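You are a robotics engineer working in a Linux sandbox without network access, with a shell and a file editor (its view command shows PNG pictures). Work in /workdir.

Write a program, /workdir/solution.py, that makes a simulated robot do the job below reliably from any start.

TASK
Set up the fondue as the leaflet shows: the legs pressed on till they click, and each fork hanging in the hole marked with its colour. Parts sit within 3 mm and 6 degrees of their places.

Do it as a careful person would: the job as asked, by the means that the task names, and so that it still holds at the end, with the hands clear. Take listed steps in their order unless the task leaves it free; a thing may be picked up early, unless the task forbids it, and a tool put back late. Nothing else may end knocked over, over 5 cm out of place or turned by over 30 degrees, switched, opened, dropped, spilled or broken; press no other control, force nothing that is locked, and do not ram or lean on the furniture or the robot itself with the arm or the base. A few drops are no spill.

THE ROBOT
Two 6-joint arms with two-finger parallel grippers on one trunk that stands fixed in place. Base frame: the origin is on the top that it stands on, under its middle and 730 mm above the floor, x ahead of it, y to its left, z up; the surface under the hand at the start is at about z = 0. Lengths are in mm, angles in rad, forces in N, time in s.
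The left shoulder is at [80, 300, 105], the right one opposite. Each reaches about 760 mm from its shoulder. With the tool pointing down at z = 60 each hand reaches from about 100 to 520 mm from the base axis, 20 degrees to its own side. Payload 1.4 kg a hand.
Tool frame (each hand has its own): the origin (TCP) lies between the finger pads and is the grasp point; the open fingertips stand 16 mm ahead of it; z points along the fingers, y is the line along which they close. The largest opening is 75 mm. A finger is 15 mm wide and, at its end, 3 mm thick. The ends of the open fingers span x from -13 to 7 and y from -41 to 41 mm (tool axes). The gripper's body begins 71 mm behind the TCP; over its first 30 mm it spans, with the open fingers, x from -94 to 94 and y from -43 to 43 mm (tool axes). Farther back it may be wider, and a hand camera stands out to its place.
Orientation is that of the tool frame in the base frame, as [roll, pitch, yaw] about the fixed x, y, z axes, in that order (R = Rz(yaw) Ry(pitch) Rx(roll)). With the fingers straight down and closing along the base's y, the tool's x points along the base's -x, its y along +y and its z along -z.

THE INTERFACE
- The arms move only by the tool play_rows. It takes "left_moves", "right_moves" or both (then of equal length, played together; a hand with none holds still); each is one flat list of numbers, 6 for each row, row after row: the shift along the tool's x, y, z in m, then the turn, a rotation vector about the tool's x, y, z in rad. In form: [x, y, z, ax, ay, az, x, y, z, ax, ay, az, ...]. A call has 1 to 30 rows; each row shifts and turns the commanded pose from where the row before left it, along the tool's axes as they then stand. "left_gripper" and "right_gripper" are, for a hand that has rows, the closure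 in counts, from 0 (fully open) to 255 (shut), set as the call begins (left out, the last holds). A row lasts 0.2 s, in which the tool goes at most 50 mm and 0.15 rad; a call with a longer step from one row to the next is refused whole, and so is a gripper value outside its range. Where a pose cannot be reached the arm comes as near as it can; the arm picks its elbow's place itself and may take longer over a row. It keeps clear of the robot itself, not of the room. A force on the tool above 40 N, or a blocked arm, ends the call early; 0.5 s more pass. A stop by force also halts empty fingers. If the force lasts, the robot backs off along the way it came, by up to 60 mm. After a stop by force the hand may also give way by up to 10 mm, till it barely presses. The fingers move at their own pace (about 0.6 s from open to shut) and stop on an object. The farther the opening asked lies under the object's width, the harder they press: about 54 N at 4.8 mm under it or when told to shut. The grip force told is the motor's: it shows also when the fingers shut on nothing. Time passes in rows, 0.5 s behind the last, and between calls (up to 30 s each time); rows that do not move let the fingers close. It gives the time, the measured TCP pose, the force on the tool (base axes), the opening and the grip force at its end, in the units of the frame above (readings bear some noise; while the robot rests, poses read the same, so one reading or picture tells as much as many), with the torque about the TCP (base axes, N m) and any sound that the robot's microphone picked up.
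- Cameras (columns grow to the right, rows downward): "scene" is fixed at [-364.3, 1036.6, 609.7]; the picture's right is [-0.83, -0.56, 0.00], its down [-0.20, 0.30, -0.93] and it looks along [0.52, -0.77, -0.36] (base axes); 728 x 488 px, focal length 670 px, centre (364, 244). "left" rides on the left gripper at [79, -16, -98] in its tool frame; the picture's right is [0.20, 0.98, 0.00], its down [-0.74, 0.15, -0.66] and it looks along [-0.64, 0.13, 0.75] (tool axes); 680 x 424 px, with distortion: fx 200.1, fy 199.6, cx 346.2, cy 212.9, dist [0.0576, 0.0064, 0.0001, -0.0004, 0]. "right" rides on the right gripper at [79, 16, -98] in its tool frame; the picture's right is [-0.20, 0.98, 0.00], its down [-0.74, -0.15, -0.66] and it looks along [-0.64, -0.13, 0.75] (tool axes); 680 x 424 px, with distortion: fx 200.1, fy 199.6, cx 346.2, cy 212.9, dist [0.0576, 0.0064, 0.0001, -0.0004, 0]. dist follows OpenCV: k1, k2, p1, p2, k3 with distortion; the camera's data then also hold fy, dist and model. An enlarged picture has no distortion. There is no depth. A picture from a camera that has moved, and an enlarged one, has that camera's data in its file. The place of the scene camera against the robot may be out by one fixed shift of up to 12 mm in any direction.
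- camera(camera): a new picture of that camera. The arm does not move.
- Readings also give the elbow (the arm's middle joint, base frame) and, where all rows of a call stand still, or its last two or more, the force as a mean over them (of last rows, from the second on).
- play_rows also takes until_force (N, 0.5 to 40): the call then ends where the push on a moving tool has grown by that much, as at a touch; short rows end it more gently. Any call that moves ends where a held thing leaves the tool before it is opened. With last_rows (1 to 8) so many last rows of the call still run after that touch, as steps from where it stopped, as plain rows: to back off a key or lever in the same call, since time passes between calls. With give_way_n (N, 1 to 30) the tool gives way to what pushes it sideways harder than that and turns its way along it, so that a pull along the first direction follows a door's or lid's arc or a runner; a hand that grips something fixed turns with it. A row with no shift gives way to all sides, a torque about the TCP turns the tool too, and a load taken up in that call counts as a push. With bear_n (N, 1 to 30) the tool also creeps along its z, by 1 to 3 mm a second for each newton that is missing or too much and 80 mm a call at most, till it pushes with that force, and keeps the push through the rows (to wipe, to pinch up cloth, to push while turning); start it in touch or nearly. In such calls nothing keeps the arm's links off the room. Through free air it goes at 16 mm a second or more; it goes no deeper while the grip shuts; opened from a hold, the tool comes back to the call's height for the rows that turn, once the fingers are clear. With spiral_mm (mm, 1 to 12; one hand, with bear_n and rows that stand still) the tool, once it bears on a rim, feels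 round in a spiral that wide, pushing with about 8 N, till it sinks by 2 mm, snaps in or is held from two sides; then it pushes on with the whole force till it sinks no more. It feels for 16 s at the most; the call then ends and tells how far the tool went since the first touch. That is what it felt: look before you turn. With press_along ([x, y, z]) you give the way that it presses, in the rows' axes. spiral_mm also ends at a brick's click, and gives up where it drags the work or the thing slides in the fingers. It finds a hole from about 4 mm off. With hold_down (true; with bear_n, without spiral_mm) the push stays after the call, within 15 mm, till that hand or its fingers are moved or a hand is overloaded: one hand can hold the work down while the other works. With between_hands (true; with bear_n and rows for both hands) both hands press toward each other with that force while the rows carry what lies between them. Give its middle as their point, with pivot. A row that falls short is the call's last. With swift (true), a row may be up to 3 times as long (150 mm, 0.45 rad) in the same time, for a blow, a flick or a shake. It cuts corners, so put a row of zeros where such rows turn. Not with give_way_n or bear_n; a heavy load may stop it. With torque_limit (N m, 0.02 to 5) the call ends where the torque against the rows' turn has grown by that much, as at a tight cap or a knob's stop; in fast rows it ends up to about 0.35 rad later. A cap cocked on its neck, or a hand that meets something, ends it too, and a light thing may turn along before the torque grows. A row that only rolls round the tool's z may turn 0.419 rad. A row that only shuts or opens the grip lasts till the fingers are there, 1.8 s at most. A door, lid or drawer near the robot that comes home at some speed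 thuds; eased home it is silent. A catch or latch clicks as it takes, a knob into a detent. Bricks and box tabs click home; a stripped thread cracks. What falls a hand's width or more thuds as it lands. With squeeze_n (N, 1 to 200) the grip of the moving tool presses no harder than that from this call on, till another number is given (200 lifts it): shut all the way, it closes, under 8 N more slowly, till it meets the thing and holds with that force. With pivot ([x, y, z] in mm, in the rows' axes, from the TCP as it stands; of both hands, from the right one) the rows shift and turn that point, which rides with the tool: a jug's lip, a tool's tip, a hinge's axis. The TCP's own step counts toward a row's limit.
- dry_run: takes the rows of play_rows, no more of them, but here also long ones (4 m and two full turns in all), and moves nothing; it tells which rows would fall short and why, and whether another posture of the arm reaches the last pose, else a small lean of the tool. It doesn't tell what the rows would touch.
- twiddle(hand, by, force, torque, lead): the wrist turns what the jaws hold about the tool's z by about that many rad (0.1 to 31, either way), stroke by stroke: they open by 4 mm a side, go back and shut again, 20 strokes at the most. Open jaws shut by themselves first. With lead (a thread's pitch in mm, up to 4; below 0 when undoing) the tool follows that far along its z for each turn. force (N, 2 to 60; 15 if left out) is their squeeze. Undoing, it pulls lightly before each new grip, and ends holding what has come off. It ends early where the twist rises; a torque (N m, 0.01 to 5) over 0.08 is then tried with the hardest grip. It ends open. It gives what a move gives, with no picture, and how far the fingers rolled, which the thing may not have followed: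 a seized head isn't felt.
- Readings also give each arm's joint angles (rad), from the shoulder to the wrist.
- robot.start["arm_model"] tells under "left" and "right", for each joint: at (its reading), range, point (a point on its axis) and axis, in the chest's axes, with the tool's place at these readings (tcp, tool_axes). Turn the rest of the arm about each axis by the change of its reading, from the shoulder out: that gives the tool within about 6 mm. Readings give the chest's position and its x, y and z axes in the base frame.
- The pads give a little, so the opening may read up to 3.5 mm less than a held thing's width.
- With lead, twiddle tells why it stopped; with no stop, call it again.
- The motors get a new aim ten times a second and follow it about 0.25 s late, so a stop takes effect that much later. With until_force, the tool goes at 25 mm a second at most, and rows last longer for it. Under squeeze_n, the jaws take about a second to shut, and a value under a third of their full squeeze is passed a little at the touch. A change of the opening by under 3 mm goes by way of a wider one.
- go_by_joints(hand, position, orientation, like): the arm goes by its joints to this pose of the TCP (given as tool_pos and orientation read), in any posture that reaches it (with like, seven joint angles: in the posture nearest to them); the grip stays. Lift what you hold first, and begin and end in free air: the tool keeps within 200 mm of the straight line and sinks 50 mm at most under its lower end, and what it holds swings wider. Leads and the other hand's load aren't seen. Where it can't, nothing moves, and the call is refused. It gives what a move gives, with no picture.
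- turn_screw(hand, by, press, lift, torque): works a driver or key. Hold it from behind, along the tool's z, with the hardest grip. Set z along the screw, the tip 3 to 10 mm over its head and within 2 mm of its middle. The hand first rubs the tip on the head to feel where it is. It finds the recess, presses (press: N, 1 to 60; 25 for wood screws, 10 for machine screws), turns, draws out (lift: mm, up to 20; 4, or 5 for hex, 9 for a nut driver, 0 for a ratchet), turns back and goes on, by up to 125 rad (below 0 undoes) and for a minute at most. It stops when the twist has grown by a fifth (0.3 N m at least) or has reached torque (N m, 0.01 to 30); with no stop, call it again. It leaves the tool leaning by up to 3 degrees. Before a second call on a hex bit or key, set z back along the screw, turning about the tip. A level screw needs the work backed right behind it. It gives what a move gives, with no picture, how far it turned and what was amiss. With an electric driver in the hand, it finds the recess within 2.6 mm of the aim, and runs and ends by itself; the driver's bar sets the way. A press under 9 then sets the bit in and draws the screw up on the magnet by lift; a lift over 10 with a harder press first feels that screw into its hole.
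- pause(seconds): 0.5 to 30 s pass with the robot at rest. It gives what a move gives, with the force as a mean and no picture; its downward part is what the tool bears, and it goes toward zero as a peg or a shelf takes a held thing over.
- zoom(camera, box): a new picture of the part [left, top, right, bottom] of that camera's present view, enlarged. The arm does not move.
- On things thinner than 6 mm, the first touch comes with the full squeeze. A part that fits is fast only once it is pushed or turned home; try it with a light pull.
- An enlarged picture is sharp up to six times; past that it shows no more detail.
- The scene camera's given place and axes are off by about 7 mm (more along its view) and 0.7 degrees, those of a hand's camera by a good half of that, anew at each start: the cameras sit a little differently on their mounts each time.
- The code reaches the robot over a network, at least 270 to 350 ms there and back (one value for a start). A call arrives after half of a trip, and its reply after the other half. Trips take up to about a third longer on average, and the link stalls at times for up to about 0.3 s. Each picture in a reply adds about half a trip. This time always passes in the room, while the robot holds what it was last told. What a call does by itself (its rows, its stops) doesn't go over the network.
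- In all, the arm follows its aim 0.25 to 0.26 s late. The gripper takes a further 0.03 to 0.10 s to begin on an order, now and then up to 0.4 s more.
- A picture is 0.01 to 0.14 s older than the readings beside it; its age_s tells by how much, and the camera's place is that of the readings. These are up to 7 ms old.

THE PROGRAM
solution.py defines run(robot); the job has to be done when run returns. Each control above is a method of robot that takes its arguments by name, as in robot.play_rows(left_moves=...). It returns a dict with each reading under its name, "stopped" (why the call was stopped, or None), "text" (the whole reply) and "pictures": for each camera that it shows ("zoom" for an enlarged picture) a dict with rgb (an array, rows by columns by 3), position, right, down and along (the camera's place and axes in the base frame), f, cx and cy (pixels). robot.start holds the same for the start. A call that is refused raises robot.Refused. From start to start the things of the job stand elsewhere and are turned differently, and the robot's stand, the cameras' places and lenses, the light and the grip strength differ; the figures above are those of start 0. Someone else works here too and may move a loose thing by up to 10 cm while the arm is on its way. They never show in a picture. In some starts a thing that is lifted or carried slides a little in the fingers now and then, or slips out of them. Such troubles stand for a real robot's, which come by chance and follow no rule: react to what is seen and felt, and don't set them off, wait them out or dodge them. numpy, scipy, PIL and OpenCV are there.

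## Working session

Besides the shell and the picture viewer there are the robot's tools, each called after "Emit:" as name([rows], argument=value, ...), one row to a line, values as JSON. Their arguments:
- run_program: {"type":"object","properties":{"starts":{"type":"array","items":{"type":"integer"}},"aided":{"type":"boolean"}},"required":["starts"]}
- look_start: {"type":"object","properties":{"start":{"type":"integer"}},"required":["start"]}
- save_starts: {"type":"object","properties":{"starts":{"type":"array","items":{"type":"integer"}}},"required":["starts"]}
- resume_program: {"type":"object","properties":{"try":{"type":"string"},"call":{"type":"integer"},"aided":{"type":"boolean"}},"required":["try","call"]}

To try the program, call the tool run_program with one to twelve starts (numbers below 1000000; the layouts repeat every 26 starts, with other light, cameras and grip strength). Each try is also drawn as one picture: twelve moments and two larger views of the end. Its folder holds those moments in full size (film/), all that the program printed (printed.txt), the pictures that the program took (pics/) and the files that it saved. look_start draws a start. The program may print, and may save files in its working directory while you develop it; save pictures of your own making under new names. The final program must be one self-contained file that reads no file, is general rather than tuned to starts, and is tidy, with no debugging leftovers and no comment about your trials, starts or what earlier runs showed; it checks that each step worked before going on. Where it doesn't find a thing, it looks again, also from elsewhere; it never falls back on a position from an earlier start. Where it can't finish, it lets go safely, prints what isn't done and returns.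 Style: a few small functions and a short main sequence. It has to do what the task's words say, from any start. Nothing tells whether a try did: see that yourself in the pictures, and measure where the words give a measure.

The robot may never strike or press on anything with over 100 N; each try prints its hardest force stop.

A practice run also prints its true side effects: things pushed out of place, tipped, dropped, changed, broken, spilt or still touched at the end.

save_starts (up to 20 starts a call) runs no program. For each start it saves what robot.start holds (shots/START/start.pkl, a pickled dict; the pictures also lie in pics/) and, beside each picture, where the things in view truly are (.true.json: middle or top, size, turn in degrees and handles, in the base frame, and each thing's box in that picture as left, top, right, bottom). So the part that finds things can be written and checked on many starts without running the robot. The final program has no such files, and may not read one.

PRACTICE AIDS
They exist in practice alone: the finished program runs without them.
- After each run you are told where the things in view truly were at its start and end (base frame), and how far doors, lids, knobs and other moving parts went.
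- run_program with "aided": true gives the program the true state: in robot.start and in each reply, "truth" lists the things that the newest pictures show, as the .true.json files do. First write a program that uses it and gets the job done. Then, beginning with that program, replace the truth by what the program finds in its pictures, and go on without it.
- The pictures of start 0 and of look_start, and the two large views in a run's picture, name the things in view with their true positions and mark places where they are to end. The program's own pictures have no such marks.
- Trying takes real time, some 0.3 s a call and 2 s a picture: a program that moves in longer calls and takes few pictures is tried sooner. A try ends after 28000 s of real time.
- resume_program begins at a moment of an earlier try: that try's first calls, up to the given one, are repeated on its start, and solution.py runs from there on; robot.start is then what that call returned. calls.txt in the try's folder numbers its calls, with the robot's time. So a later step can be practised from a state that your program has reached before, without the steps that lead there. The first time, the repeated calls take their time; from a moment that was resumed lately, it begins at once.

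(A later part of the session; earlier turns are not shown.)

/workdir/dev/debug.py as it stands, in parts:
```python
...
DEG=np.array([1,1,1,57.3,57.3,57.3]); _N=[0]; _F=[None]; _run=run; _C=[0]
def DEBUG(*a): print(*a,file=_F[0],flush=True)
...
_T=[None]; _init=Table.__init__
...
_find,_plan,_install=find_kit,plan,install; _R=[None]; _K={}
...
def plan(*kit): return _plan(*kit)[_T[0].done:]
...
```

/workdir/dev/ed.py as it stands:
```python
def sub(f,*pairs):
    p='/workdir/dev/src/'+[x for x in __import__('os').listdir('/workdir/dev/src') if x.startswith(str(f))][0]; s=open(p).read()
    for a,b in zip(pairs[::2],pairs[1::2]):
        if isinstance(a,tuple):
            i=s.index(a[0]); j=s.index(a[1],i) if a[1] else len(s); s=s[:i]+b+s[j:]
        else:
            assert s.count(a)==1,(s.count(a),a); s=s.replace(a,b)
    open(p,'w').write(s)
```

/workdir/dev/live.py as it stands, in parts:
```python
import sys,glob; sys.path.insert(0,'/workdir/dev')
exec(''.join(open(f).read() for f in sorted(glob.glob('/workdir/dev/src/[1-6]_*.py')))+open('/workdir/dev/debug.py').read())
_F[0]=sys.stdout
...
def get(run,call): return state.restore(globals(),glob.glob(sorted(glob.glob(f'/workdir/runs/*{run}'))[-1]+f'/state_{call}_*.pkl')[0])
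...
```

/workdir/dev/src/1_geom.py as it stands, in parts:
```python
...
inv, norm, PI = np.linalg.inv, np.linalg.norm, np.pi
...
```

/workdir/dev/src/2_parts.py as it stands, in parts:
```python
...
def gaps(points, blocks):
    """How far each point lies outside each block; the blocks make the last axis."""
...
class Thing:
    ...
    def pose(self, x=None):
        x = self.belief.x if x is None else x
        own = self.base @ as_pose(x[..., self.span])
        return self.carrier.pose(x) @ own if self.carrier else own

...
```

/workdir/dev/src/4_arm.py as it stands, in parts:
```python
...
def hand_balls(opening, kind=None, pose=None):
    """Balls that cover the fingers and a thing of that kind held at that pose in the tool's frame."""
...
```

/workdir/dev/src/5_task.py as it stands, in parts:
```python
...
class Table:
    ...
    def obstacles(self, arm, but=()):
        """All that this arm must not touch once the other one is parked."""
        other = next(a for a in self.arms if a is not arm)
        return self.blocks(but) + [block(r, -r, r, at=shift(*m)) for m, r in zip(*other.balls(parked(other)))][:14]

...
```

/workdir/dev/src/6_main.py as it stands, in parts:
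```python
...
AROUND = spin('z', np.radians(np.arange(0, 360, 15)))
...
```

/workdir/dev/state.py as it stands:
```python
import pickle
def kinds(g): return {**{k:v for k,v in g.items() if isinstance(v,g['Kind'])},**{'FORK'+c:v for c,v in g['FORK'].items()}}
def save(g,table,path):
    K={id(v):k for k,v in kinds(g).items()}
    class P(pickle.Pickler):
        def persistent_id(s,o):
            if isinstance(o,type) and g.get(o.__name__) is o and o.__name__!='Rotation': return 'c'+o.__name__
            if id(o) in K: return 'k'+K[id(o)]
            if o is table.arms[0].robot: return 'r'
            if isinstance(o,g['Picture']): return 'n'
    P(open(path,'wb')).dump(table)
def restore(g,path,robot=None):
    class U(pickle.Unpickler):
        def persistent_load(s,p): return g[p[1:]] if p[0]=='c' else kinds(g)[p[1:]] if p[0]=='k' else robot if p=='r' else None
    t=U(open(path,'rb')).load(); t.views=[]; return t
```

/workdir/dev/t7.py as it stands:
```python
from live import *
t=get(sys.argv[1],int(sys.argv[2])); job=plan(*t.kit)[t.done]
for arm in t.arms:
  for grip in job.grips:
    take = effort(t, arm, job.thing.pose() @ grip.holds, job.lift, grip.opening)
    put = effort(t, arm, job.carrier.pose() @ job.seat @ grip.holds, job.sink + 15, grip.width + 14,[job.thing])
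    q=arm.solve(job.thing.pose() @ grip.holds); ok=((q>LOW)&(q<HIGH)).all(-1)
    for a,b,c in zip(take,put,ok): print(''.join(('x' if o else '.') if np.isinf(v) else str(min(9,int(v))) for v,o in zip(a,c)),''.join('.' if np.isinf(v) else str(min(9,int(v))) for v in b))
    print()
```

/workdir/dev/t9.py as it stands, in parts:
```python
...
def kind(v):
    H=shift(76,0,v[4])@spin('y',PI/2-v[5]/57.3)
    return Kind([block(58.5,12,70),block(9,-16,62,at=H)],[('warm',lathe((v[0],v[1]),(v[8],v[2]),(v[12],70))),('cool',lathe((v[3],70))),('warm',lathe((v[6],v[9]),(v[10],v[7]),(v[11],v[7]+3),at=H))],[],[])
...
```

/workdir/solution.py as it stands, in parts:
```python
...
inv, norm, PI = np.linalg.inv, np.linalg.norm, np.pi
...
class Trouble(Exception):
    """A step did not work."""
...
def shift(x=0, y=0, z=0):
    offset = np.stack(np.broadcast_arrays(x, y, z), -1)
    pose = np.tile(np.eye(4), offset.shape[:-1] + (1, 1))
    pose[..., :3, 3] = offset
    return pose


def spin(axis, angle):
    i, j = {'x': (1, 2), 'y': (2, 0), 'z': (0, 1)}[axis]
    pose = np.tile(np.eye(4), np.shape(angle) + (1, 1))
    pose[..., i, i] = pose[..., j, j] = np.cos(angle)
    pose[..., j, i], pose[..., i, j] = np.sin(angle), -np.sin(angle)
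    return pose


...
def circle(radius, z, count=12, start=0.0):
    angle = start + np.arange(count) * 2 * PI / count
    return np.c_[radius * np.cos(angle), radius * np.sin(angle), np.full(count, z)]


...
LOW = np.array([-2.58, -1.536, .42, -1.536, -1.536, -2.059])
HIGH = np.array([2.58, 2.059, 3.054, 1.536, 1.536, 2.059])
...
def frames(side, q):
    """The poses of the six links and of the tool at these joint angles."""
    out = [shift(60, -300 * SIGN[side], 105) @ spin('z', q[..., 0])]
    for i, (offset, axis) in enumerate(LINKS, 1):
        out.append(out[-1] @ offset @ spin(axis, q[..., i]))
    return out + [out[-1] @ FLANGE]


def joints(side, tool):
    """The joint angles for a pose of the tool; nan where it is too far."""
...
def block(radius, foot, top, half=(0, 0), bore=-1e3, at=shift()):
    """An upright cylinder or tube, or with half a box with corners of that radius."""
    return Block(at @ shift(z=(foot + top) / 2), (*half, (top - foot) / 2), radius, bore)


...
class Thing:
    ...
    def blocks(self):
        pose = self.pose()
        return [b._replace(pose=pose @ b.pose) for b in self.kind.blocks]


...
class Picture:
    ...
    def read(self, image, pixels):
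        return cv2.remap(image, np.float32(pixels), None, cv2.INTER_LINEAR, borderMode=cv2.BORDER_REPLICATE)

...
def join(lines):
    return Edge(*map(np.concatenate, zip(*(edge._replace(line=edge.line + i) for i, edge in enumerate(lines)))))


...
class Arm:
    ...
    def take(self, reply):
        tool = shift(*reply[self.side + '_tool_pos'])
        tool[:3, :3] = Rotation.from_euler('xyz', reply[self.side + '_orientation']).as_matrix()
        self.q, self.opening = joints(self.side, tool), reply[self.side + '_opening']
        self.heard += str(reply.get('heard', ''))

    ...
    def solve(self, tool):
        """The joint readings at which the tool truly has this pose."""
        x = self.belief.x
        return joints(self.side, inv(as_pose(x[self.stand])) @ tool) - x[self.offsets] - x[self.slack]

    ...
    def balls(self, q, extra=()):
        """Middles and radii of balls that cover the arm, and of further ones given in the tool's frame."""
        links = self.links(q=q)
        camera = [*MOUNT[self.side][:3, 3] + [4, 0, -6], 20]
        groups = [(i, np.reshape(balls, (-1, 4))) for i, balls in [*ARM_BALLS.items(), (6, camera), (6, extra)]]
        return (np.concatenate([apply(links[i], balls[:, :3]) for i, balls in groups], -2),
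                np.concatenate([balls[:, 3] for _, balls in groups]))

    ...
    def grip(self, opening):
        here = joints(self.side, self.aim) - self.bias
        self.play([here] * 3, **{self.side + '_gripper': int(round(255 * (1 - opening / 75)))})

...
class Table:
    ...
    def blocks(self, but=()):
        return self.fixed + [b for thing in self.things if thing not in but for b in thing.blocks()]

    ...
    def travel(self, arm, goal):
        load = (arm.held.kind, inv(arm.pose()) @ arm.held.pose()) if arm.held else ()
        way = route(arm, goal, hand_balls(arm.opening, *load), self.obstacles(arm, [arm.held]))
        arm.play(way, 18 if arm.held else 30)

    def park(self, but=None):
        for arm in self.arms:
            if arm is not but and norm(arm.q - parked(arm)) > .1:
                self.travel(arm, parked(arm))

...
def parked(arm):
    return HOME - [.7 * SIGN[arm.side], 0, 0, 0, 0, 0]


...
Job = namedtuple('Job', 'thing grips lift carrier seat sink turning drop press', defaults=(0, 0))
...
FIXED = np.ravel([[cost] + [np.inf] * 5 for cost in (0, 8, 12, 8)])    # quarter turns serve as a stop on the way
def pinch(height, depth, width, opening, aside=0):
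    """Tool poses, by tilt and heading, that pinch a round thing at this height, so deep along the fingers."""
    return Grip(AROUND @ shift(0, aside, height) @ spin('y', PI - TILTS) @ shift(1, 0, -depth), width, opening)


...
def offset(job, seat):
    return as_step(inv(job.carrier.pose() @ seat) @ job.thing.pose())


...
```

```bash
cd /workdir/dev; python3 - <<'E'
from ed import sub
sub(4,("POST = [","\n\nclass Arm"),'''POST = [block(53, 0, 45), block(36, 45, 80), block(24, 0, 540, at=shift(3, 0, 80) @ spin('y', -.34))]
FEET = [block(0, 0, 52, (38, 106), at=shift(60, y)) for y in (-300, 300)]    # the robot keeps its hands out of these
''',
"        self.heard += str(","        self.posture = reply[self.side + '_joint angles']\n        self.heard += str(",
("            if reply['stopped'] or 'out of reach'","    def grip("),'''            if reply['stopped'] or 'out of reach' in reply['text']:
                near = not reply['stopped'] and norm(joints(self.side, self.aim) - self.bias - self.q) < .15
                DEBUG('  SHORT', near, reply['stopped'])  #DEV
                if not (near and self.reset_aim(self.aim)):
                    self.reset_aim(frames(self.side, np.clip(self.q + self.bias, LOW, HIGH))[-1])
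                    raise Trouble(reply['stopped'] or 'the arm cannot get there')

    def reset_aim(self, aim):
        """Rows count from the robot's own aim, which a stop or a short row shifts; this sets it anew."""
        self.aim = aim
        try:
            self.take(self.robot.go_by_joints(hand=self.side, position=aim[:3, 3].tolist(), like=self.posture,
                                              orientation=Rotation.from_matrix(aim[:3, :3]).as_euler('xyz').tolist()))
        except self.robot.Refused:
            return False
        return True

''',
"apart.min((1, 2)) - 10)","apart.min((1, 2)) + 4)")
sub(5,"        return self.blocks(but) + [block(r, -r, r, at=shift(*m)) for m, r in zip(*other.balls(parked(other)))][:14]",
"        balls = [block(r, -r, r, at=shift(*m)) for m, r in zip(*other.balls(parked(other)))]\n        return self.blocks(but) + FEET + balls[:14]")
sub(6,("BY_HANDLE =","def effort"),"",
"*circle(6, -4, 4)]","*circle(2.5, -2, 4)]",
"        table.park(arm)\n        if within_reach","        table.park(arm)\n        if abs(arm.opening - grip.opening) > 2:\n            arm.grip(grip.opening)\n        if within_reach",
"    arm.grip(grip.opening)\n    table.travel(arm, arm.solve(shift(z=job.lift)","    table.travel(arm, arm.solve(shift(z=job.lift)",
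"Job(cup, [pinch(14, 10, 48, 70)], 45, board,","Job(cup, [pinch(14, 10, 48, 66)] + [pinch(16, 12, 4, 20, way) for way in (-22, 22)], 30, board,\n               ",
"[pinch(12, 12, 38, 60)], 45","[pinch(12, 12, 38, 54)], 30",
"(22, 0, None)","(20, 0, None)",
"""    return job.turning is not FIXED or abs(offset(job, job.seat)[5]) < .1
""","""    if not seen: DEBUG('UNSEEN', job.thing.name)  #DEV
    return job.turning is not FIXED or abs(offset(job, job.seat)[5]) < .1
""")
E
cat > build.py <<'E'
import glob,sys,re
src=''.join(open(f).read() for f in sorted(glob.glob('/workdir/dev/src/[1-6]_*.py')))
if 'final' in sys.argv:
    out=''.join(l for l in src.splitlines(True) if not l.rstrip().endswith('#DEV'))
    open('/workdir/solution.py','w').write(re.sub(r'\n+(# -----)',r'\n\n\n\1',re.sub(r'\n{4,}','\n\n\n',out)))
else:
    n=[a for a in sys.argv[1:] if a.isdigit()]
    open('/workdir/solution.py','w').write(src+open('/workdir/dev/debug.py').read()+(f'\ndef plan(*kit): return _plan(*kit)[_T[0].done:{n[0]}]\n' if n else ''))
E
python3 t7.py 018_start31 79; python3 build.py 2
```

```text
..xx.......x............ ....75445.........4444..
..x........x............ .....44444.......44444..
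..x........x............ .....43333344443333334..
........................ .....43333333333333336..
........................ .....9333333333333333...
..............xxxxxxxxx. ......433333333333334...
..............xxxxxxxxxx ......54443333333444....
..............xxxxxxxxxx .......4444433444445....
..............xxxxxxxxxx .......769755556667.....
..............xxxxxxxxxx ........................

xxxxxxxxxxxxxx...xxxxxx2 ..5455......64449.......
xxxxxxxxxxxxxxxxxxxxxxx6 .44444.......4444.......
xxxxxxxxxxxxxx....xxxxxx 433344.......43333447954
x1xxxxxxxxxxx......xxxxx 33333........33333333333
xxxxxxxxxxxx........xxxx 33333........43333333333
xxxxxxxxxxx..........xxx 33334.........4333333333
xxxxxxxxxx............xx 3444..........4444333333
xxxxxxxxx..............x 4445...........544443334
.xx..x.................. .66............77665555.
........................ ........................
```

```bash
cd /workdir/dev; cat > t15.py <<'E'
from live import *
t=get(sys.argv[1],int(sys.argv[2])); job=plan(*t.kit)[t.done]; arm=t.arms[1]; grip=job.grips[0]
print(job.thing.pose()[:3,3], t.belief.x[arm.stand]*DEG, t.belief.x[arm.offsets]*57.3)
B=t.obstacles(arm); names=['fixed']*len(t.fixed)+[th.name for th in t.things for b in th.kind.blocks]+['feet']*2+['other']*14
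for i in range(4):
  for j in (23,0,1,2):
    for rise in (0,30):
        q=arm.solve(shift(z=rise)@job.thing.pose()@grip.holds[i,j]); m,r=arm.balls(q[None],hand_balls(grip.opening))
        g=gaps(m[0,2:],B)-r[2:,None]; k=np.unravel_index(g.argmin(),g.shape); ap=norm(m[:,10:,None]-m[:,None,:5],axis=-1)-r[10:,None]-r[:5]
        print(i,j,rise,names[k[1]],k[0]+2,'%.1f'%g.min(),'self %.1f'%ap.min(),end=' | ')
    print()
E
python3 t15.py 018_start31 79
```

```text
[ 125.7 -214.8   -0. ] [ 1.   0.4 -2.1  0.3 -0.7  0. ] [-0.   0.8 -0.3 -0.9 -0.5  0.1]
0 23 0 tea light 65 8.6 self 14.3 | 0 23 30 feet 23 12.8 self 4.9 | 
0 0 0 blue fork 10 -8.7 self 26.0 | 0 0 30 blue fork 10 -8.7 self 18.1 | 
0 1 0 blue fork 10 -40.9 self 29.9 | 0 1 30 blue fork 10 -40.9 self 29.4 | 
0 2 0 yellow fork 11 -25.2 self 20.1 | 0 2 30 yellow fork 11 -18.3 self 23.1 | 
1 23 0 tea light 65 8.5 self 6.6 | 1 23 30 feet 23 12.8 self -2.6 | 
1 0 0 blue fork 10 -8.2 self 16.8 | 1 0 30 fork holder 17 -4.7 self 9.0 | 
1 1 0 yellow fork 10 -26.0 self 22.9 | 1 1 30 yellow fork 10 -18.8 self 21.9 | 
1 2 0 yellow fork 10 -13.4 self 12.1 | 1 2 30 yellow fork 10 -9.5 self 15.8 | 
2 23 0 yellow fork 10 5.3 self 0.0 | 2 23 30 feet 24 12.4 self -9.5 | 
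2 0 0 yellow fork 10 -17.1 self 8.2 | 2 0 30 fork holder 70 3.9 self 0.0 | 
2 1 0 yellow fork 10 -28.6 self 13.5 | 2 1 30 yellow fork 10 1.3 self 12.2 | 
2 2 0 yellow fork 10 -15.5 self -2.5 | 2 2 30 yellow fork 10 6.0 self 11.2 | 
3 23 0 feet 27 3.8 self -4.7 | 3 23 30 feet 25 10.5 self -15.7 | 
3 0 0 fork holder 17 1.7 self 1.1 | 3 0 30 fork holder 70 15.7 self -8.6 | 
3 1 0 yellow fork 10 5.4 self 2.1 | 3 1 30 feet 49 12.8 self 2.6 | 
3 2 0 feet 50 1.9 self -12.2 | 3 2 30 feet 48 5.0 self 6.0 | 
```

```bash
cd /workdir/dev; python3 - <<'E'
from ed import sub
sub(6,("AROUND = ","\n\ndef pinch"),'''AROUND = spin('z', np.arange(48) * PI / 24)
TILTS = np.radians(np.arange(-50, 61, 10))[:, None]
FREE = np.zeros(48)                                          # the cost of each heading AROUND the wanted one
ALIGNED = np.tile([0] + [1] * 23, 2)
FIXED = np.ravel([[cost] + [np.inf] * 11 for cost in (0, 8, 12, 8)])    # quarter turns serve as a stop on the way
''')
E
time python3 t7.py 018_start31 79; python3 build.py 2
```

```text
...xxx...............xxx........................ ................................................
...xxxx..............xxx........................ ........65555556....................65555555....
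...xxxx..............xxx........................ ........755544445..................544444445....
...xxx...............xxx........................ .........4444444444..............44444444446....
...xxx...............xxx........................ .........5443333333333444444443333333333334.....
.....x...............x.......................... ..........433333333333333333333333333333336.....
................................................ ..........93333333333333333333333333333334......
............................xxxxxxxxxxxxxxxxxx.. ...........543333333333333333333333333344.......
...........................xxxxxxxxxxxxxxxxxxxxx ............5444444333333333333334444444........
...........................xxxxxxxxxxxxxxxxxxxxx .............54444444443333344444444455.........
...........................xxxxxxxxxxxxxxxxxxxxx ..............766699755555555566666777..........
...........................xxxxxxxxxxxxxxxxxxxxx ................................................

xxxxxxxxxxxxxxxxxxxxxxxxxx.....xxxxxxxxxxxxxxxxx ................................................
xxxxxxxxxxxxxxxxxxxxxxxxxx.....xxxxxxxxxxxxxxxxx ....95555556.............555555.................
xxxxxxxxxxxxxxxxxxxxxxxxxxxx.....xxxxxxxxxxxx323 ...754455558............644444449...............
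xxxxxxxxxxxxxxxxxxxxxxxxxxxxxxx.xxxxxxxxxxxxxx62 .9444444444..............444444444..............
xxxxxxxxxxxxxxxxxxxxxxxxxxxx.......xxxxxxxxxxxxx 43333334444..............44333333333444579975444
xx18xxxxxxxxxxxxxxxxxxxxxx...........xxxxxxxxxxx 3333333334................3333333333333333333333
xxxxxxxxxxxxxxxxxxxxxxxx...............xxxxxxxxx 3333333335................4333333333333333333333
xxxxxxxxxxxxxxxxxxxxxx...................xxxxxxx 333333344..................444333333333333333333
xxxxxxxxxxxxxxxxxxx.........................xxxx 34444444....................44444444333333333333
xxxxxxxxxxxxxxxxx.............................xx 4444445......................5544444444433333445
..xxxx...xxx.................................... .66666........................777666665555555...
................................................ ................................................

real	0m0.998s
user	0m1.045s
sys	0m0.129s
```

Emit:
run_program(starts=[28,31,32,33,35,39,41,48,51,34,44,50], aided=true)

```text
start 28: the program ran to its end; ended at 204 s after 108 calls; force stops 0; side effects: none; picture: runs/022_start28/film.png
truly, at the start (base frame, mm): fondue board middle [263.0, 61.0, 14.0], turned -89.0 degrees; burner cup middle [414.0, -1.0, 10.0], turned 27.0 degrees; tea light middle [129.0, -239.0, 8.0], turned -79.0 degrees; pot ring middle [297.0, 282.0, 18.0], turned -93.0 degrees; fondue pot middle [362.0, -289.0, 35.0], turned 130.0 degrees; fondue fork middle [329.0, -111.0, 89.0], turned -88.0 degrees; fondue fork middle [241.0, -115.0, 89.0], turned -88.0 degrees; fondue fork middle [373.0, -110.0, 89.0], turned -88.0 degrees; fondue fork middle [285.0, -113.0, 89.0], turned -88.0 degrees; fondue leg middle [145.0, 429.0, 53.0], turned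 -85.0 degrees; fondue leg middle [191.0, 433.0, 53.0], turned -85.0 degrees; fondue leg middle [236.0, 437.0, 53.0], turned -85.0 degrees; fondue leg middle [282.0, 441.0, 53.0], turned -85.0 degrees; ring rest middle [297.0, 282.0, 7.0], turned -93.0 degrees; fork holder middle [307.0, -112.0, 43.0], turned 2.0 degrees; lamp slat middle [404.0, 540.0, 71.0], turned 0.0 degrees
truly, at the end (base frame, mm): fondue board middle [263.0, 60.0, 14.0], turned -89.0 degrees; burner cup middle [263.0, 60.0, 21.0], turned 2.0 degrees; tea light middle [262.0, 60.0, 28.0], turned -120.0 degrees; pot ring middle [297.0, 282.0, 18.0], turned -93.0 degrees; fondue pot middle [362.0, -289.0, 35.0], turned 130.0 degrees; fondue fork middle [329.0, -111.0, 89.0], turned -88.0 degrees; fondue fork middle [241.0, -115.0, 89.0], turned -88.0 degrees; fondue fork middle [373.0, -110.0, 89.0], turned -88.0 degrees; fondue fork middle [285.0, -113.0, 89.0], turned -88.0 degrees; fondue leg middle [282.0, 441.0, 53.0], turned -85.0 degrees; peg board middle [213.0, 435.0, 10.0], turned 5.0 degrees; medium trivet bar middle [170.0, -490.0, 9.0], turned 0.0 degrees; light bulb middle [245.0, 555.0, 43.0], turned -90.0 degrees; long trivet bar middle [170.0, -535.0, 9.0], turned 0.0 degrees; bulb block middle [245.0, 555.0, 11.0], turned -90.0 degrees; ring rest middle [297.0, 282.0, 7.0], turned -93.0 degrees
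real 301s cpu 29s

start 31: the program ran to its end; ended at 212 s after 110 calls; force stops 0; side effects: none; picture: runs/022_start31/film.png
truly, at the start (base frame, mm): fondue board middle [233.0, 12.0, 14.0], turned -101.0 degrees; burner cup middle [15.0, -103.0, 10.0], turned -99.0 degrees; tea light middle [123.0, -216.0, 8.0], turned 71.0 degrees; pot ring middle [291.0, 245.0, 18.0], turned -92.0 degrees; fondue pot middle [331.0, -348.0, 35.0], turned -111.0 degrees; fondue fork middle [332.0, -159.0, 89.0], turned -87.0 degrees; fondue fork middle [244.0, -163.0, 89.0], turned -87.0 degrees; fondue fork middle [376.0, -157.0, 89.0], turned -87.0 degrees; fondue fork middle [288.0, -161.0, 89.0], turned -87.0 degrees; fondue leg middle [245.0, 396.0, 53.0], turned -95.0 degrees; fondue leg middle [291.0, 392.0, 53.0], turned -95.0 degrees; fondue leg middle [337.0, 388.0, 53.0], turned -95.0 degrees; ring rest middle [291.0, 245.0, 7.0], turned -92.0 degrees; fork holder middle [310.0, -160.0, 43.0], turned 3.0 degrees; peg board middle [268.0, 394.0, 10.0], turned -5.0 degrees; lamp slat middle [404.0, 490.0, 71.0], turned 0.0 degrees
truly, at the end (base frame, mm): fondue board middle [233.0, 12.0, 14.0], turned -101.0 degrees; burner cup middle [232.0, 12.0, 21.0], turned -42.0 degrees; tea light middle [231.0, 11.0, 28.0], turned 99.0 degrees; pot ring middle [291.0, 245.0, 18.0], turned -92.0 degrees; fondue pot middle [331.0, -348.0, 35.0], turned -111.0 degrees; fondue fork middle [332.0, -159.0, 89.0], turned -87.0 degrees; fondue fork middle [376.0, -157.0, 89.0], turned -87.0 degrees; fondue leg middle [199.0, 400.0, 53.0], turned -95.0 degrees; fondue leg middle [245.0, 396.0, 53.0], turned -95.0 degrees; fondue leg middle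 [291.0, 392.0, 53.0], turned -95.0 degrees; fondue leg middle [337.0, 388.0, 53.0], turned -95.0 degrees; light bulb middle [245.0, 505.0, 43.0], turned -90.0 degrees; peg board middle [268.0, 394.0, 10.0], turned -5.0 degrees; bulb block middle [245.0, 505.0, 11.0], turned -90.0 degrees; medium trivet bar middle [170.0, -540.0, 9.0], turned 0.0 degrees; long trivet bar middle [170.0, -585.0, 9.0], turned 0.0 degrees
real 295s cpu 30s

start 32: the program ran to its end; ended at 186 s after 145 calls; force stops 0; side effects: none; picture: runs/022_start32/film.png
truly, at the start (base frame, mm): fondue board middle [227.0, 114.0, 14.0], turned -92.0 degrees; burner cup middle [417.0, 45.0, 10.0], turned 104.0 degrees; tea light middle [31.0, -177.0, 8.0], turned -160.0 degrees; pot ring middle [257.0, 348.0, 18.0], turned -91.0 degrees; fondue pot middle [386.0, -206.0, 35.0], turned -21.0 degrees; fondue fork middle [319.0, -54.0, 89.0], turned -88.0 degrees; fondue fork middle [231.0, -57.0, 89.0], turned -88.0 degrees; fondue fork middle [363.0, -52.0, 89.0], turned -88.0 degrees; fondue fork middle [275.0, -55.0, 89.0], turned -88.0 degrees; fondue leg middle [247.0, 521.0, 53.0], turned -89.0 degrees; fondue leg middle [293.0, 522.0, 53.0], turned -89.0 degrees; fondue leg middle [339.0, 523.0, 53.0], turned -89.0 degrees; fondue leg middle [385.0, 524.0, 53.0], turned -89.0 degrees; ring rest middle [257.0, 348.0, 7.0], turned -91.0 degrees; sample sign middle [390.0, -495.0, 20.0], turned -90.0 degrees; leaflet middle [601.0, 162.0, 133.0], turned -91.0 degrees
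truly, at the end (base frame, mm): fondue board middle [227.0, 114.0, 14.0], turned -92.0 degrees; burner cup middle [227.0, 114.0, 21.0], turned 82.0 degrees; tea light middle [31.0, -177.0, 8.0], turned -160.0 degrees; pot ring middle [257.0, 348.0, 18.0], turned -91.0 degrees; fondue pot middle [386.0, -206.0, 35.0], turned -21.0 degrees; fondue fork middle [319.0, -54.0, 89.0], turned -88.0 degrees; fondue fork middle [231.0, -57.0, 89.0], turned -88.0 degrees; fondue fork middle [363.0, -52.0, 89.0], turned -88.0 degrees; fondue fork middle [275.0, -55.0, 89.0], turned -88.0 degrees; fondue leg middle [247.0, 521.0, 53.0], turned -89.0 degrees; fondue leg middle [293.0, 522.0, 53.0], turned -89.0 degrees; fondue leg middle [339.0, 523.0, 53.0], turned -89.0 degrees; fondue leg middle [385.0, 524.0, 53.0], turned -89.0 degrees; medium trivet bar middle [170.0, -440.0, 9.0], turned 0.0 degrees; long trivet bar middle [170.0, -485.0, 9.0], turned 0.0 degrees; ring rest middle [257.0, 348.0, 7.0], turned -91.0 degrees
tea light: no grip suits it
tea light: no grip suits it
tea light: no grip suits it
tea light: no grip suits it
real 267s cpu 29s

start 33: the program ran to its end; ended at 220 s after 110 calls; force stops 0; side effects: none; picture: runs/022_start33/film.png
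truly, at the start (base frame, mm): fondue board middle [254.0, 106.0, 14.0], turned -83.0 degrees; burner cup middle [44.0, -170.0, 10.0], turned -73.0 degrees; tea light middle [183.0, -153.0, 8.0], turned -40.0 degrees; pot ring middle [270.0, 341.0, 18.0], turned -86.0 degrees; fondue pot middle [385.0, -276.0, 35.0], turned -7.0 degrees; fondue fork middle [353.0, -72.0, 89.0], turned -91.0 degrees; fondue fork middle [265.0, -70.0, 89.0], turned -91.0 degrees; fondue fork middle [397.0, -72.0, 89.0], turned -91.0 degrees; fondue fork middle [309.0, -71.0, 89.0], turned -91.0 degrees; fondue leg middle [231.0, 502.0, 53.0], turned -90.0 degrees; fondue leg middle [277.0, 502.0, 53.0], turned -90.0 degrees; fondue leg middle [323.0, 502.0, 53.0], turned -90.0 degrees; fondue leg middle [369.0, 502.0, 53.0], turned -90.0 degrees; leaflet middle [552.0, 226.0, 133.0], turned -91.0 degrees; ring rest middle [270.0, 341.0, 7.0], turned -86.0 degrees; sample sign middle [390.0, -495.0, 20.0], turned -90.0 degrees
truly, at the end (base frame, mm): fondue board middle [254.0, 106.0, 14.0], turned -83.0 degrees; burner cup middle [254.0, 105.0, 21.0], turned -163.0 degrees; tea light middle [253.0, 105.0, 28.0], turned -26.0 degrees; pot ring middle [270.0, 341.0, 18.0], turned -86.0 degrees; fondue pot middle [385.0, -276.0, 35.0], turned -7.0 degrees; fondue fork middle [353.0, -72.0, 89.0], turned -91.0 degrees; fondue fork middle [265.0, -70.0, 89.0], turned -91.0 degrees; fondue fork middle [397.0, -72.0, 89.0], turned -91.0 degrees; fondue fork middle [309.0, -71.0, 89.0], turned -91.0 degrees; fondue leg middle [231.0, 502.0, 53.0], turned -90.0 degrees; fondue leg middle [277.0, 502.0, 53.0], turned -90.0 degrees; fondue leg middle [323.0, 502.0, 53.0], turned -90.0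 degrees; fondue leg middle [369.0, 502.0, 53.0], turned -90.0 degrees; medium trivet bar middle [170.0, -440.0, 9.0], turned 0.0 degrees; long trivet bar middle [170.0, -485.0, 9.0], turned 0.0 degrees; ring rest middle [270.0, 341.0, 7.0], turned -86.0 degrees
real 274s cpu 28s

start 35: the program ran to its end; ended at 264 s after 133 calls; force stops 0; side effects: none; picture: runs/022_start35/film.png
truly, at the start (base frame, mm): fondue board middle [259.0, 60.0, 14.0], turned -87.0 degrees; burner cup middle [-12.0, -89.0, 10.0], turned -17.0 degrees; tea light middle [456.0, -109.0, 8.0], turned -20.0 degrees; pot ring middle [240.0, 280.0, 18.0], turned -90.0 degrees; fondue pot middle [373.0, -293.0, 35.0], turned 100.0 degrees; fondue fork middle [297.0, -101.0, 89.0], turned -92.0 degrees; fondue fork middle [209.0, -98.0, 89.0], turned -92.0 degrees; fondue fork middle [341.0, -103.0, 89.0], turned -92.0 degrees; fondue fork middle [253.0, -100.0, 89.0], turned -92.0 degrees; fondue leg middle [145.0, 457.0, 53.0], turned -92.0 degrees; fondue leg middle [191.0, 455.0, 53.0], turned -92.0 degrees; fondue leg middle [237.0, 453.0, 53.0], turned -92.0 degrees; fondue leg middle [283.0, 452.0, 53.0], turned -92.0 degrees; ring rest middle [240.0, 280.0, 7.0], turned -90.0 degrees; fork holder middle [275.0, -100.0, 43.0], turned -2.0 degrees; lamp slat middle [404.0, 540.0, 71.0], turned 0.0 degrees
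truly, at the end (base frame, mm): fondue board middle [259.0, 60.0, 14.0], turned -87.0 degrees; burner cup middle [258.0, 60.0, 21.0], turned 152.0 degrees; tea light middle [257.0, 60.0, 28.0], turned 13.0 degrees; pot ring middle [240.0, 280.0, 18.0], turned -90.0 degrees; fondue pot middle [373.0, -293.0, 35.0], turned 100.0 degrees; fondue fork middle [297.0, -101.0, 89.0], turned -92.0 degrees; fondue fork middle [209.0, -98.0, 89.0], turned -92.0 degrees; fondue fork middle [341.0, -103.0, 89.0], turned -92.0 degrees; fondue fork middle [253.0, -100.0, 89.0], turned -92.0 degrees; fondue leg middle [145.0, 457.0, 53.0], turned -92.0 degrees; fondue leg middle [191.0, 455.0, 53.0], turned -92.0 degrees; fondue leg middle [237.0, 453.0, 53.0], turned -92.0 degrees; fondue leg middle [283.0, 452.0, 53.0], turned -92.0 degrees; peg board middle [214.0, 454.0, 10.0], turned -2.0 degrees; medium trivet bar middle [170.0, -490.0, 9.0], turned 0.0 degrees; light bulb middle [245.0, 555.0, 43.0], turned -90.0 degrees
real 339s cpu 31s

start 39: the program ran to its end; ended at 240 s after 128 calls; force stops 0; side effects: none; picture: runs/022_start39/film.png
truly, at the start (base frame, mm): fondue board middle [300.0, 8.0, 14.0], turned -95.0 degrees; burner cup middle [30.0, -113.0, 10.0], turned 143.0 degrees; tea light middle [148.0, -249.0, 8.0], turned 73.0 degrees; pot ring middle [337.0, 230.0, 18.0], turned -89.0 degrees; fondue pot middle [353.0, -379.0, 35.0], turned -163.0 degrees; fondue fork middle [319.0, -153.0, 89.0], turned -93.0 degrees; fondue fork middle [231.0, -149.0, 89.0], turned -93.0 degrees; fondue fork middle [363.0, -155.0, 89.0], turned -93.0 degrees; fondue fork middle [275.0, -151.0, 89.0], turned -93.0 degrees; fondue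 leg middle [287.0, 378.0, 53.0], turned -73.0 degrees; fondue leg middle [331.0, 391.0, 53.0], turned -73.0 degrees; fondue leg middle [375.0, 405.0, 53.0], turned -73.0 degrees; fondue leg middle [419.0, 418.0, 53.0], turned -73.0 degrees; ring rest middle [337.0, 230.0, 7.0], turned -89.0 degrees; peg board middle [353.0, 398.0, 10.0], turned 17.0 degrees; fork holder middle [297.0, -152.0, 43.0], turned -3.0 degrees
truly, at the end (base frame, mm): fondue board middle [300.0, 8.0, 14.0], turned -95.0 degrees; burner cup middle [300.0, 8.0, 21.0], turned 101.0 degrees; tea light middle [301.0, 9.0, 28.0], turned -150.0 degrees; pot ring middle [337.0, 230.0, 18.0], turned -89.0 degrees; fondue pot middle [353.0, -379.0, 35.0], turned -163.0 degrees; fondue fork middle [231.0, -149.0, 89.0], turned -93.0 degrees; fondue leg middle [287.0, 378.0, 53.0], turned -73.0 degrees; fondue leg middle [331.0, 391.0, 53.0], turned -73.0 degrees; fondue leg middle [375.0, 405.0, 53.0], turned -73.0 degrees; fondue leg middle [419.0, 418.0, 53.0], turned -73.0 degrees; light bulb middle [245.0, 505.0, 43.0], turned -90.0 degrees; bulb block middle [245.0, 505.0, 11.0], turned -90.0 degrees; medium trivet bar middle [170.0, -540.0, 9.0], turned 0.0 degrees; long trivet bar middle [170.0, -585.0, 9.0], turned 0.0 degrees; peg board middle [353.0, 398.0, 10.0], turned 17.0 degrees; lamp slat middle [404.0, 490.0, 71.0], turned 0.0 degrees
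cup: the board is not where it was
real 299s cpu 28s

start 41: the program ran to its end; ended at 216 s after 109 calls; force stops 0; side effects: none; picture: runs/022_start41/film.png
truly, at the start (base frame, mm): fondue board middle [254.0, 43.0, 14.0], turned -88.0 degrees; burner cup middle [-13.0, -235.0, 10.0], turned -177.0 degrees; tea light middle [164.0, -134.0, 8.0], turned -180.0 degrees; pot ring middle [359.0, 291.0, 18.0], turned -85.0 degrees; fondue pot middle [364.0, -279.0, 35.0], turned -138.0 degrees; fondue fork middle [338.0, -107.0, 89.0], turned -90.0 degrees; fondue fork middle [250.0, -107.0, 89.0], turned -90.0 degrees; fondue fork middle [382.0, -107.0, 89.0], turned -90.0 degrees; fondue fork middle [294.0, -107.0, 89.0], turned -90.0 degrees; fondue leg middle [292.0, 472.0, 53.0], turned -98.0 degrees; fondue leg middle [338.0, 465.0, 53.0], turned -98.0 degrees; fondue leg middle [383.0, 458.0, 53.0], turned -98.0 degrees; fondue leg middle [429.0, 452.0, 53.0], turned -98.0 degrees; light bulb middle [245.0, 555.0, 43.0], turned -90.0 degrees; locking plate middle [235.0, 675.0, 9.0], turned -90.0 degrees; bulb block middle [245.0, 555.0, 11.0], turned -90.0 degrees
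truly, at the end (base frame, mm): fondue board middle [254.0, 43.0, 14.0], turned -88.0 degrees; burner cup middle [254.0, 42.0, 21.0], turned 45.0 degrees; tea light middle [253.0, 42.0, 28.0], turned 136.0 degrees; pot ring middle [359.0, 291.0, 18.0], turned -85.0 degrees; fondue pot middle [364.0, -279.0, 35.0], turned -138.0 degrees; fondue fork middle [338.0, -107.0, 89.0], turned -90.0 degrees; fondue fork middle [250.0, -107.0, 89.0], turned -90.0 degrees; fondue fork middle [382.0, -107.0, 89.0], turned -90.0 degrees; fondue fork middle [294.0, -107.0, 89.0], turned -90.0 degrees; fondue leg middle [292.0, 472.0, 53.0], turned -98.0 degrees; fondue leg middle [338.0, 465.0, 53.0], turned -98.0 degrees; fondue leg middle [383.0, 458.0, 53.0], turned -98.0 degrees; fondue leg middle [429.0, 452.0, 53.0], turned -98.0 degrees; medium trivet bar middle [170.0, -490.0, 9.0], turned 0.0 degrees; light bulb middle [245.0, 555.0, 43.0], turned -90.0 degrees; long trivet bar middle [170.0, -535.0, 9.0], turned 0.0 degrees
real 278s cpu 29s

start 48: the program ran to its end; ended at 210 s after 114 calls; force stops 0; side effects: none; picture: runs/022_start48/film.png
truly, at the start (base frame, mm): fondue board middle [264.0, 4.0, 14.0], turned -87.0 degrees; burner cup middle [63.0, -105.0, 10.0], turned 163.0 degrees; tea light middle [136.0, -216.0, 8.0], turned -40.0 degrees; pot ring middle [239.0, 227.0, 18.0], turned -89.0 degrees; fondue pot middle [484.0, -341.0, 35.0], turned 146.0 degrees; fondue fork middle [366.0, -168.0, 89.0], turned -80.0 degrees; fondue fork middle [280.0, -184.0, 89.0], turned -80.0 degrees; fondue fork middle [409.0, -160.0, 89.0], turned -80.0 degrees; fondue fork middle [323.0, -176.0, 89.0], turned -80.0 degrees;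 fondue leg middle [320.0, 405.0, 53.0], turned -86.0 degrees; fondue leg middle [366.0, 408.0, 53.0], turned -86.0 degrees; fondue leg middle [412.0, 412.0, 53.0], turned -86.0 degrees; fondue leg middle [458.0, 415.0, 53.0], turned -86.0 degrees; fork holder middle [345.0, -172.0, 43.0], turned 10.0 degrees; peg board middle [389.0, 410.0, 10.0], turned 4.0 degrees; lamp slat middle [404.0, 490.0, 71.0], turned 0.0 degrees
truly, at the end (base frame, mm): fondue board middle [264.0, 4.0, 14.0], turned -87.0 degrees; burner cup middle [264.0, 5.0, 21.0], turned 127.0 degrees; tea light middle [264.0, 5.0, 28.0], turned 9.0 degrees; pot ring middle [239.0, 227.0, 18.0], turned -89.0 degrees; fondue pot middle [484.0, -341.0, 35.0], turned 146.0 degrees; fondue fork middle [366.0, -168.0, 89.0], turned -80.0 degrees; fondue fork middle [280.0, -184.0, 89.0], turned -80.0 degrees; fondue fork middle [409.0, -160.0, 89.0], turned -80.0 degrees; fondue fork middle [323.0, -176.0, 89.0], turned -80.0 degrees; fondue leg middle [320.0, 405.0, 53.0], turned -86.0 degrees; fondue leg middle [366.0, 408.0, 53.0], turned -86.0 degrees; fondue leg middle [412.0, 412.0, 53.0], turned -86.0 degrees; fondue leg middle [458.0, 415.0, 53.0], turned -86.0 degrees; light bulb middle [245.0, 505.0, 43.0], turned -90.0 degrees; bulb block middle [245.0, 505.0, 11.0], turned -90.0 degrees; medium trivet bar middle [170.0, -540.0, 9.0], turned 0.0 degrees
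cup: the board is not where it was
real 286s cpu 30s

start 51: the program ran to its end; ended at 227 s after 111 calls; force stops 0; side effects: none; picture: runs/022_start51/film.png
truly, at the start (base frame, mm): fondue board middle [270.0, 10.0, 14.0], turned -90.0 degrees; burner cup middle [156.0, -331.0, 10.0], turned 162.0 degrees; tea light middle [171.0, -239.0, 8.0], turned -83.0 degrees; pot ring middle [224.0, 223.0, 18.0], turned -89.0 degrees; fondue pot middle [327.0, -334.0, 35.0], turned 71.0 degrees; fondue fork middle [328.0, -154.0, 89.0], turned -90.0 degrees; fondue fork middle [240.0, -153.0, 89.0], turned -90.0 degrees; fondue fork middle [372.0, -154.0, 89.0], turned -90.0 degrees; fondue fork middle [284.0, -153.0, 89.0], turned -90.0 degrees; fondue leg middle [301.0, 394.0, 53.0], turned -88.0 degrees; fondue leg middle [347.0, 395.0, 53.0], turned -88.0 degrees; fondue leg middle [393.0, 396.0, 53.0], turned -88.0 degrees; fondue leg middle [439.0, 397.0, 53.0], turned -88.0 degrees; peg board middle [370.0, 396.0, 10.0], turned 2.0 degrees; fork holder middle [306.0, -154.0, 43.0], turned 0.0 degrees; lamp slat middle [404.0, 490.0, 71.0], turned 0.0 degrees
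truly, at the end (base frame, mm): fondue board middle [270.0, 10.0, 14.0], turned -90.0 degrees; burner cup middle [269.0, 10.0, 21.0], turned 120.0 degrees; tea light middle [269.0, 10.0, 28.0], turned -39.0 degrees; pot ring middle [224.0, 223.0, 18.0], turned -89.0 degrees; fondue pot middle [327.0, -334.0, 35.0], turned 71.0 degrees; fondue fork middle [328.0, -154.0, 89.0], turned -90.0 degrees; fondue fork middle [240.0, -153.0, 89.0], turned -90.0 degrees; fondue fork middle [372.0, -154.0, 89.0], turned -90.0 degrees; fondue fork middle [284.0, -153.0, 89.0], turned -90.0 degrees; fondue leg middle [301.0, 394.0, 53.0], turned -88.0 degrees; fondue leg middle [347.0, 395.0, 53.0], turned -88.0 degrees; fondue leg middle [393.0, 396.0, 53.0], turned -88.0 degrees; fondue leg middle [439.0, 397.0, 53.0], turned -88.0 degrees; light bulb middle [245.0, 505.0, 43.0], turned -90.0 degrees; bulb block middle [245.0, 505.0, 11.0], turned -90.0 degrees; medium trivet bar middle [170.0, -540.0, 9.0], turned 0.0 degrees
real 300s cpu 29s

start 34: the program ran to its end; ended at 242 s after 123 calls; force stops 0; side effects: none; picture: runs/022_start34/film.png
truly, at the start (base frame, mm): fondue board middle [270.0, 110.0, 14.0], turned -90.0 degrees; burner cup middle [230.0, -128.0, 10.0], turned -72.0 degrees; tea light middle [110.0, -110.0, 8.0], turned -22.0 degrees; pot ring middle [315.0, 331.0, 18.0], turned -86.0 degrees; fondue pot middle [379.0, -247.0, 35.0], turned 0.0 degrees; fondue fork middle [300.0, -44.0, 89.0], turned -93.0 degrees; fondue fork middle [212.0, -38.0, 89.0], turned -93.0 degrees; fondue fork middle [344.0, -46.0, 89.0], turned -93.0 degrees; fondue fork middle [256.0, -41.0, 89.0], turned -93.0 degrees; fondue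 leg middle [237.0, 515.0, 53.0], turned -88.0 degrees; fondue leg middle [283.0, 517.0, 53.0], turned -88.0 degrees; fondue leg middle [329.0, 519.0, 53.0], turned -88.0 degrees; fondue leg middle [375.0, 521.0, 53.0], turned -88.0 degrees; ring rest middle [315.0, 331.0, 7.0], turned -86.0 degrees; sample sign middle [390.0, -495.0, 20.0], turned -90.0 degrees; peg board middle [306.0, 518.0, 10.0], turned 2.0 degrees
truly, at the end (base frame, mm): fondue board middle [270.0, 110.0, 14.0], turned -90.0 degrees; burner cup middle [270.0, 110.0, 21.0], turned -72.0 degrees; tea light middle [270.0, 111.0, 28.0], turned 12.0 degrees; pot ring middle [315.0, 331.0, 18.0], turned -86.0 degrees; fondue pot middle [379.0, -247.0, 35.0], turned 0.0 degrees; fondue fork middle [300.0, -44.0, 89.0], turned -93.0 degrees; fondue fork middle [212.0, -38.0, 89.0], turned -93.0 degrees; fondue fork middle [344.0, -46.0, 89.0], turned -93.0 degrees; fondue fork middle [256.0, -41.0, 89.0], turned -93.0 degrees; fondue leg middle [237.0, 515.0, 53.0], turned -88.0 degrees; fondue leg middle [283.0, 517.0, 53.0], turned -88.0 degrees; fondue leg middle [329.0, 519.0, 53.0], turned -88.0 degrees; fondue leg middle [375.0, 521.0, 53.0], turned -88.0 degrees; medium trivet bar middle [170.0, -440.0, 9.0], turned 0.0 degrees; long trivet bar middle [170.0, -485.0, 9.0], turned 0.0 degrees; medium trivet bar middle [170.0, -530.0, 9.0], turned 0.0 degrees
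real 324s cpu 29s

start 44: the program ran to its end; ended at 225 s after 114 calls; force stops 0; side effects: none; picture: runs/022_start44/film.png
truly, at the start (base frame, mm): fondue board middle [269.0, 14.0, 14.0], turned -92.0 degrees; burner cup middle [448.0, 86.0, 10.0], turned -88.0 degrees; tea light middle [135.0, -197.0, 8.0], turned -94.0 degrees; pot ring middle [297.0, 244.0, 18.0], turned -92.0 degrees; fondue pot middle [418.0, -314.0, 35.0], turned 15.0 degrees; fondue fork middle [338.0, -142.0, 89.0], turned -87.0 degrees; fondue fork middle [250.0, -147.0, 89.0], turned -87.0 degrees; fondue fork middle [382.0, -140.0, 89.0], turned -87.0 degrees; fondue fork middle [294.0, -145.0, 89.0], turned -87.0 degrees; fondue leg middle [269.0, 400.0, 53.0], turned -82.0 degrees; fondue leg middle [314.0, 406.0, 53.0], turned -82.0 degrees; fondue leg middle [360.0, 412.0, 53.0], turned -82.0 degrees; fondue leg middle [406.0, 419.0, 53.0], turned -82.0 degrees; locking plate middle [235.0, 625.0, 9.0], turned -90.0 degrees; light bulb middle [245.0, 505.0, 43.0], turned -90.0 degrees; bulb block middle [245.0, 505.0, 11.0], turned -90.0 degrees
truly, at the end (base frame, mm): fondue board middle [269.0, 14.0, 14.0], turned -92.0 degrees; burner cup middle [268.0, 15.0, 21.0], turned -117.0 degrees; tea light middle [268.0, 15.0, 28.0], turned -49.0 degrees; pot ring middle [297.0, 244.0, 18.0], turned -92.0 degrees; fondue pot middle [418.0, -314.0, 35.0], turned 15.0 degrees; fondue fork middle [338.0, -142.0, 89.0], turned -87.0 degrees; fondue fork middle [250.0, -147.0, 89.0], turned -87.0 degrees; fondue fork middle [382.0, -140.0, 89.0], turned -87.0 degrees; fondue fork middle [294.0, -145.0, 89.0], turned -87.0 degrees; fondue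 leg middle [269.0, 400.0, 53.0], turned -82.0 degrees; fondue leg middle [314.0, 406.0, 53.0], turned -82.0 degrees; fondue leg middle [360.0, 412.0, 53.0], turned -82.0 degrees; fondue leg middle [406.0, 419.0, 53.0], turned -82.0 degrees; light bulb middle [245.0, 505.0, 43.0], turned -90.0 degrees; bulb block middle [245.0, 505.0, 11.0], turned -90.0 degrees; medium trivet bar middle [170.0, -540.0, 9.0], turned 0.0 degrees
real 271s cpu 29s

start 50: the program ran to its end; ended at 201 s after 107 calls; force stops 0; side effects: burner cup is still touched; picture: runs/022_start50/film.png
truly, at the start (base frame, mm): fondue board middle [260.0, 119.0, 14.0], turned -90.0 degrees; burner cup middle [256.0, -146.0, 10.0], turned 155.0 degrees; tea light middle [142.0, -187.0, 8.0], turned -162.0 degrees; pot ring middle [228.0, 341.0, 18.0], turned -97.0 degrees; fondue pot middle [347.0, -298.0, 35.0], turned -148.0 degrees; fondue fork middle [312.0, -40.0, 89.0], turned -90.0 degrees; fondue fork middle [224.0, -40.0, 89.0], turned -90.0 degrees; fondue fork middle [356.0, -40.0, 89.0], turned -90.0 degrees; fondue fork middle [268.0, -40.0, 89.0], turned -90.0 degrees; fondue leg middle [171.0, 499.0, 53.0], turned -91.0 degrees; fondue leg middle [217.0, 499.0, 53.0], turned -91.0 degrees; fondue leg middle [263.0, 498.0, 53.0], turned -91.0 degrees; fondue leg middle [309.0, 498.0, 53.0], turned -91.0 degrees; ring rest middle [228.0, 341.0, 7.0], turned -97.0 degrees; sample sign middle [390.0, -495.0, 20.0], turned -90.0 degrees; leaflet middle [578.0, 86.0, 133.0], turned -103.0 degrees
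truly, at the end (base frame, mm): fondue board middle [259.0, 119.0, 14.0], turned -90.0 degrees; burner cup middle [200.0, -395.0, 221.0], turned 81.0 degrees; tea light middle [142.0, -187.0, 8.0], turned -162.0 degrees; pot ring middle [228.0, 341.0, 18.0], turned -97.0 degrees; fondue pot middle [347.0, -298.0, 35.0], turned -148.0 degrees; fondue fork middle [312.0, -40.0, 89.0], turned -90.0 degrees; fondue fork middle [224.0, -40.0, 89.0], turned -90.0 degrees; fondue fork middle [356.0, -40.0, 89.0], turned -90.0 degrees; fondue fork middle [268.0, -40.0, 89.0], turned -90.0 degrees; fondue leg middle [171.0, 499.0, 53.0], turned -91.0 degrees; fondue leg middle [217.0, 499.0, 53.0], turned -91.0 degrees; fondue leg middle [263.0, 498.0, 53.0], turned -91.0 degrees; fondue leg middle [309.0, 498.0, 53.0], turned -91.0 degrees; medium trivet bar middle [170.0, -440.0, 9.0], turned 0.0 degrees; ring rest middle [228.0, 341.0, 7.0], turned -97.0 degrees; long trivet bar middle [170.0, -485.0, 9.0], turned 0.0 degrees
cup: the board is not where it was
cup: the board is not where it was
cup: the board is not where it was
cup: the board is not where it was
real 273s cpu 28s
```

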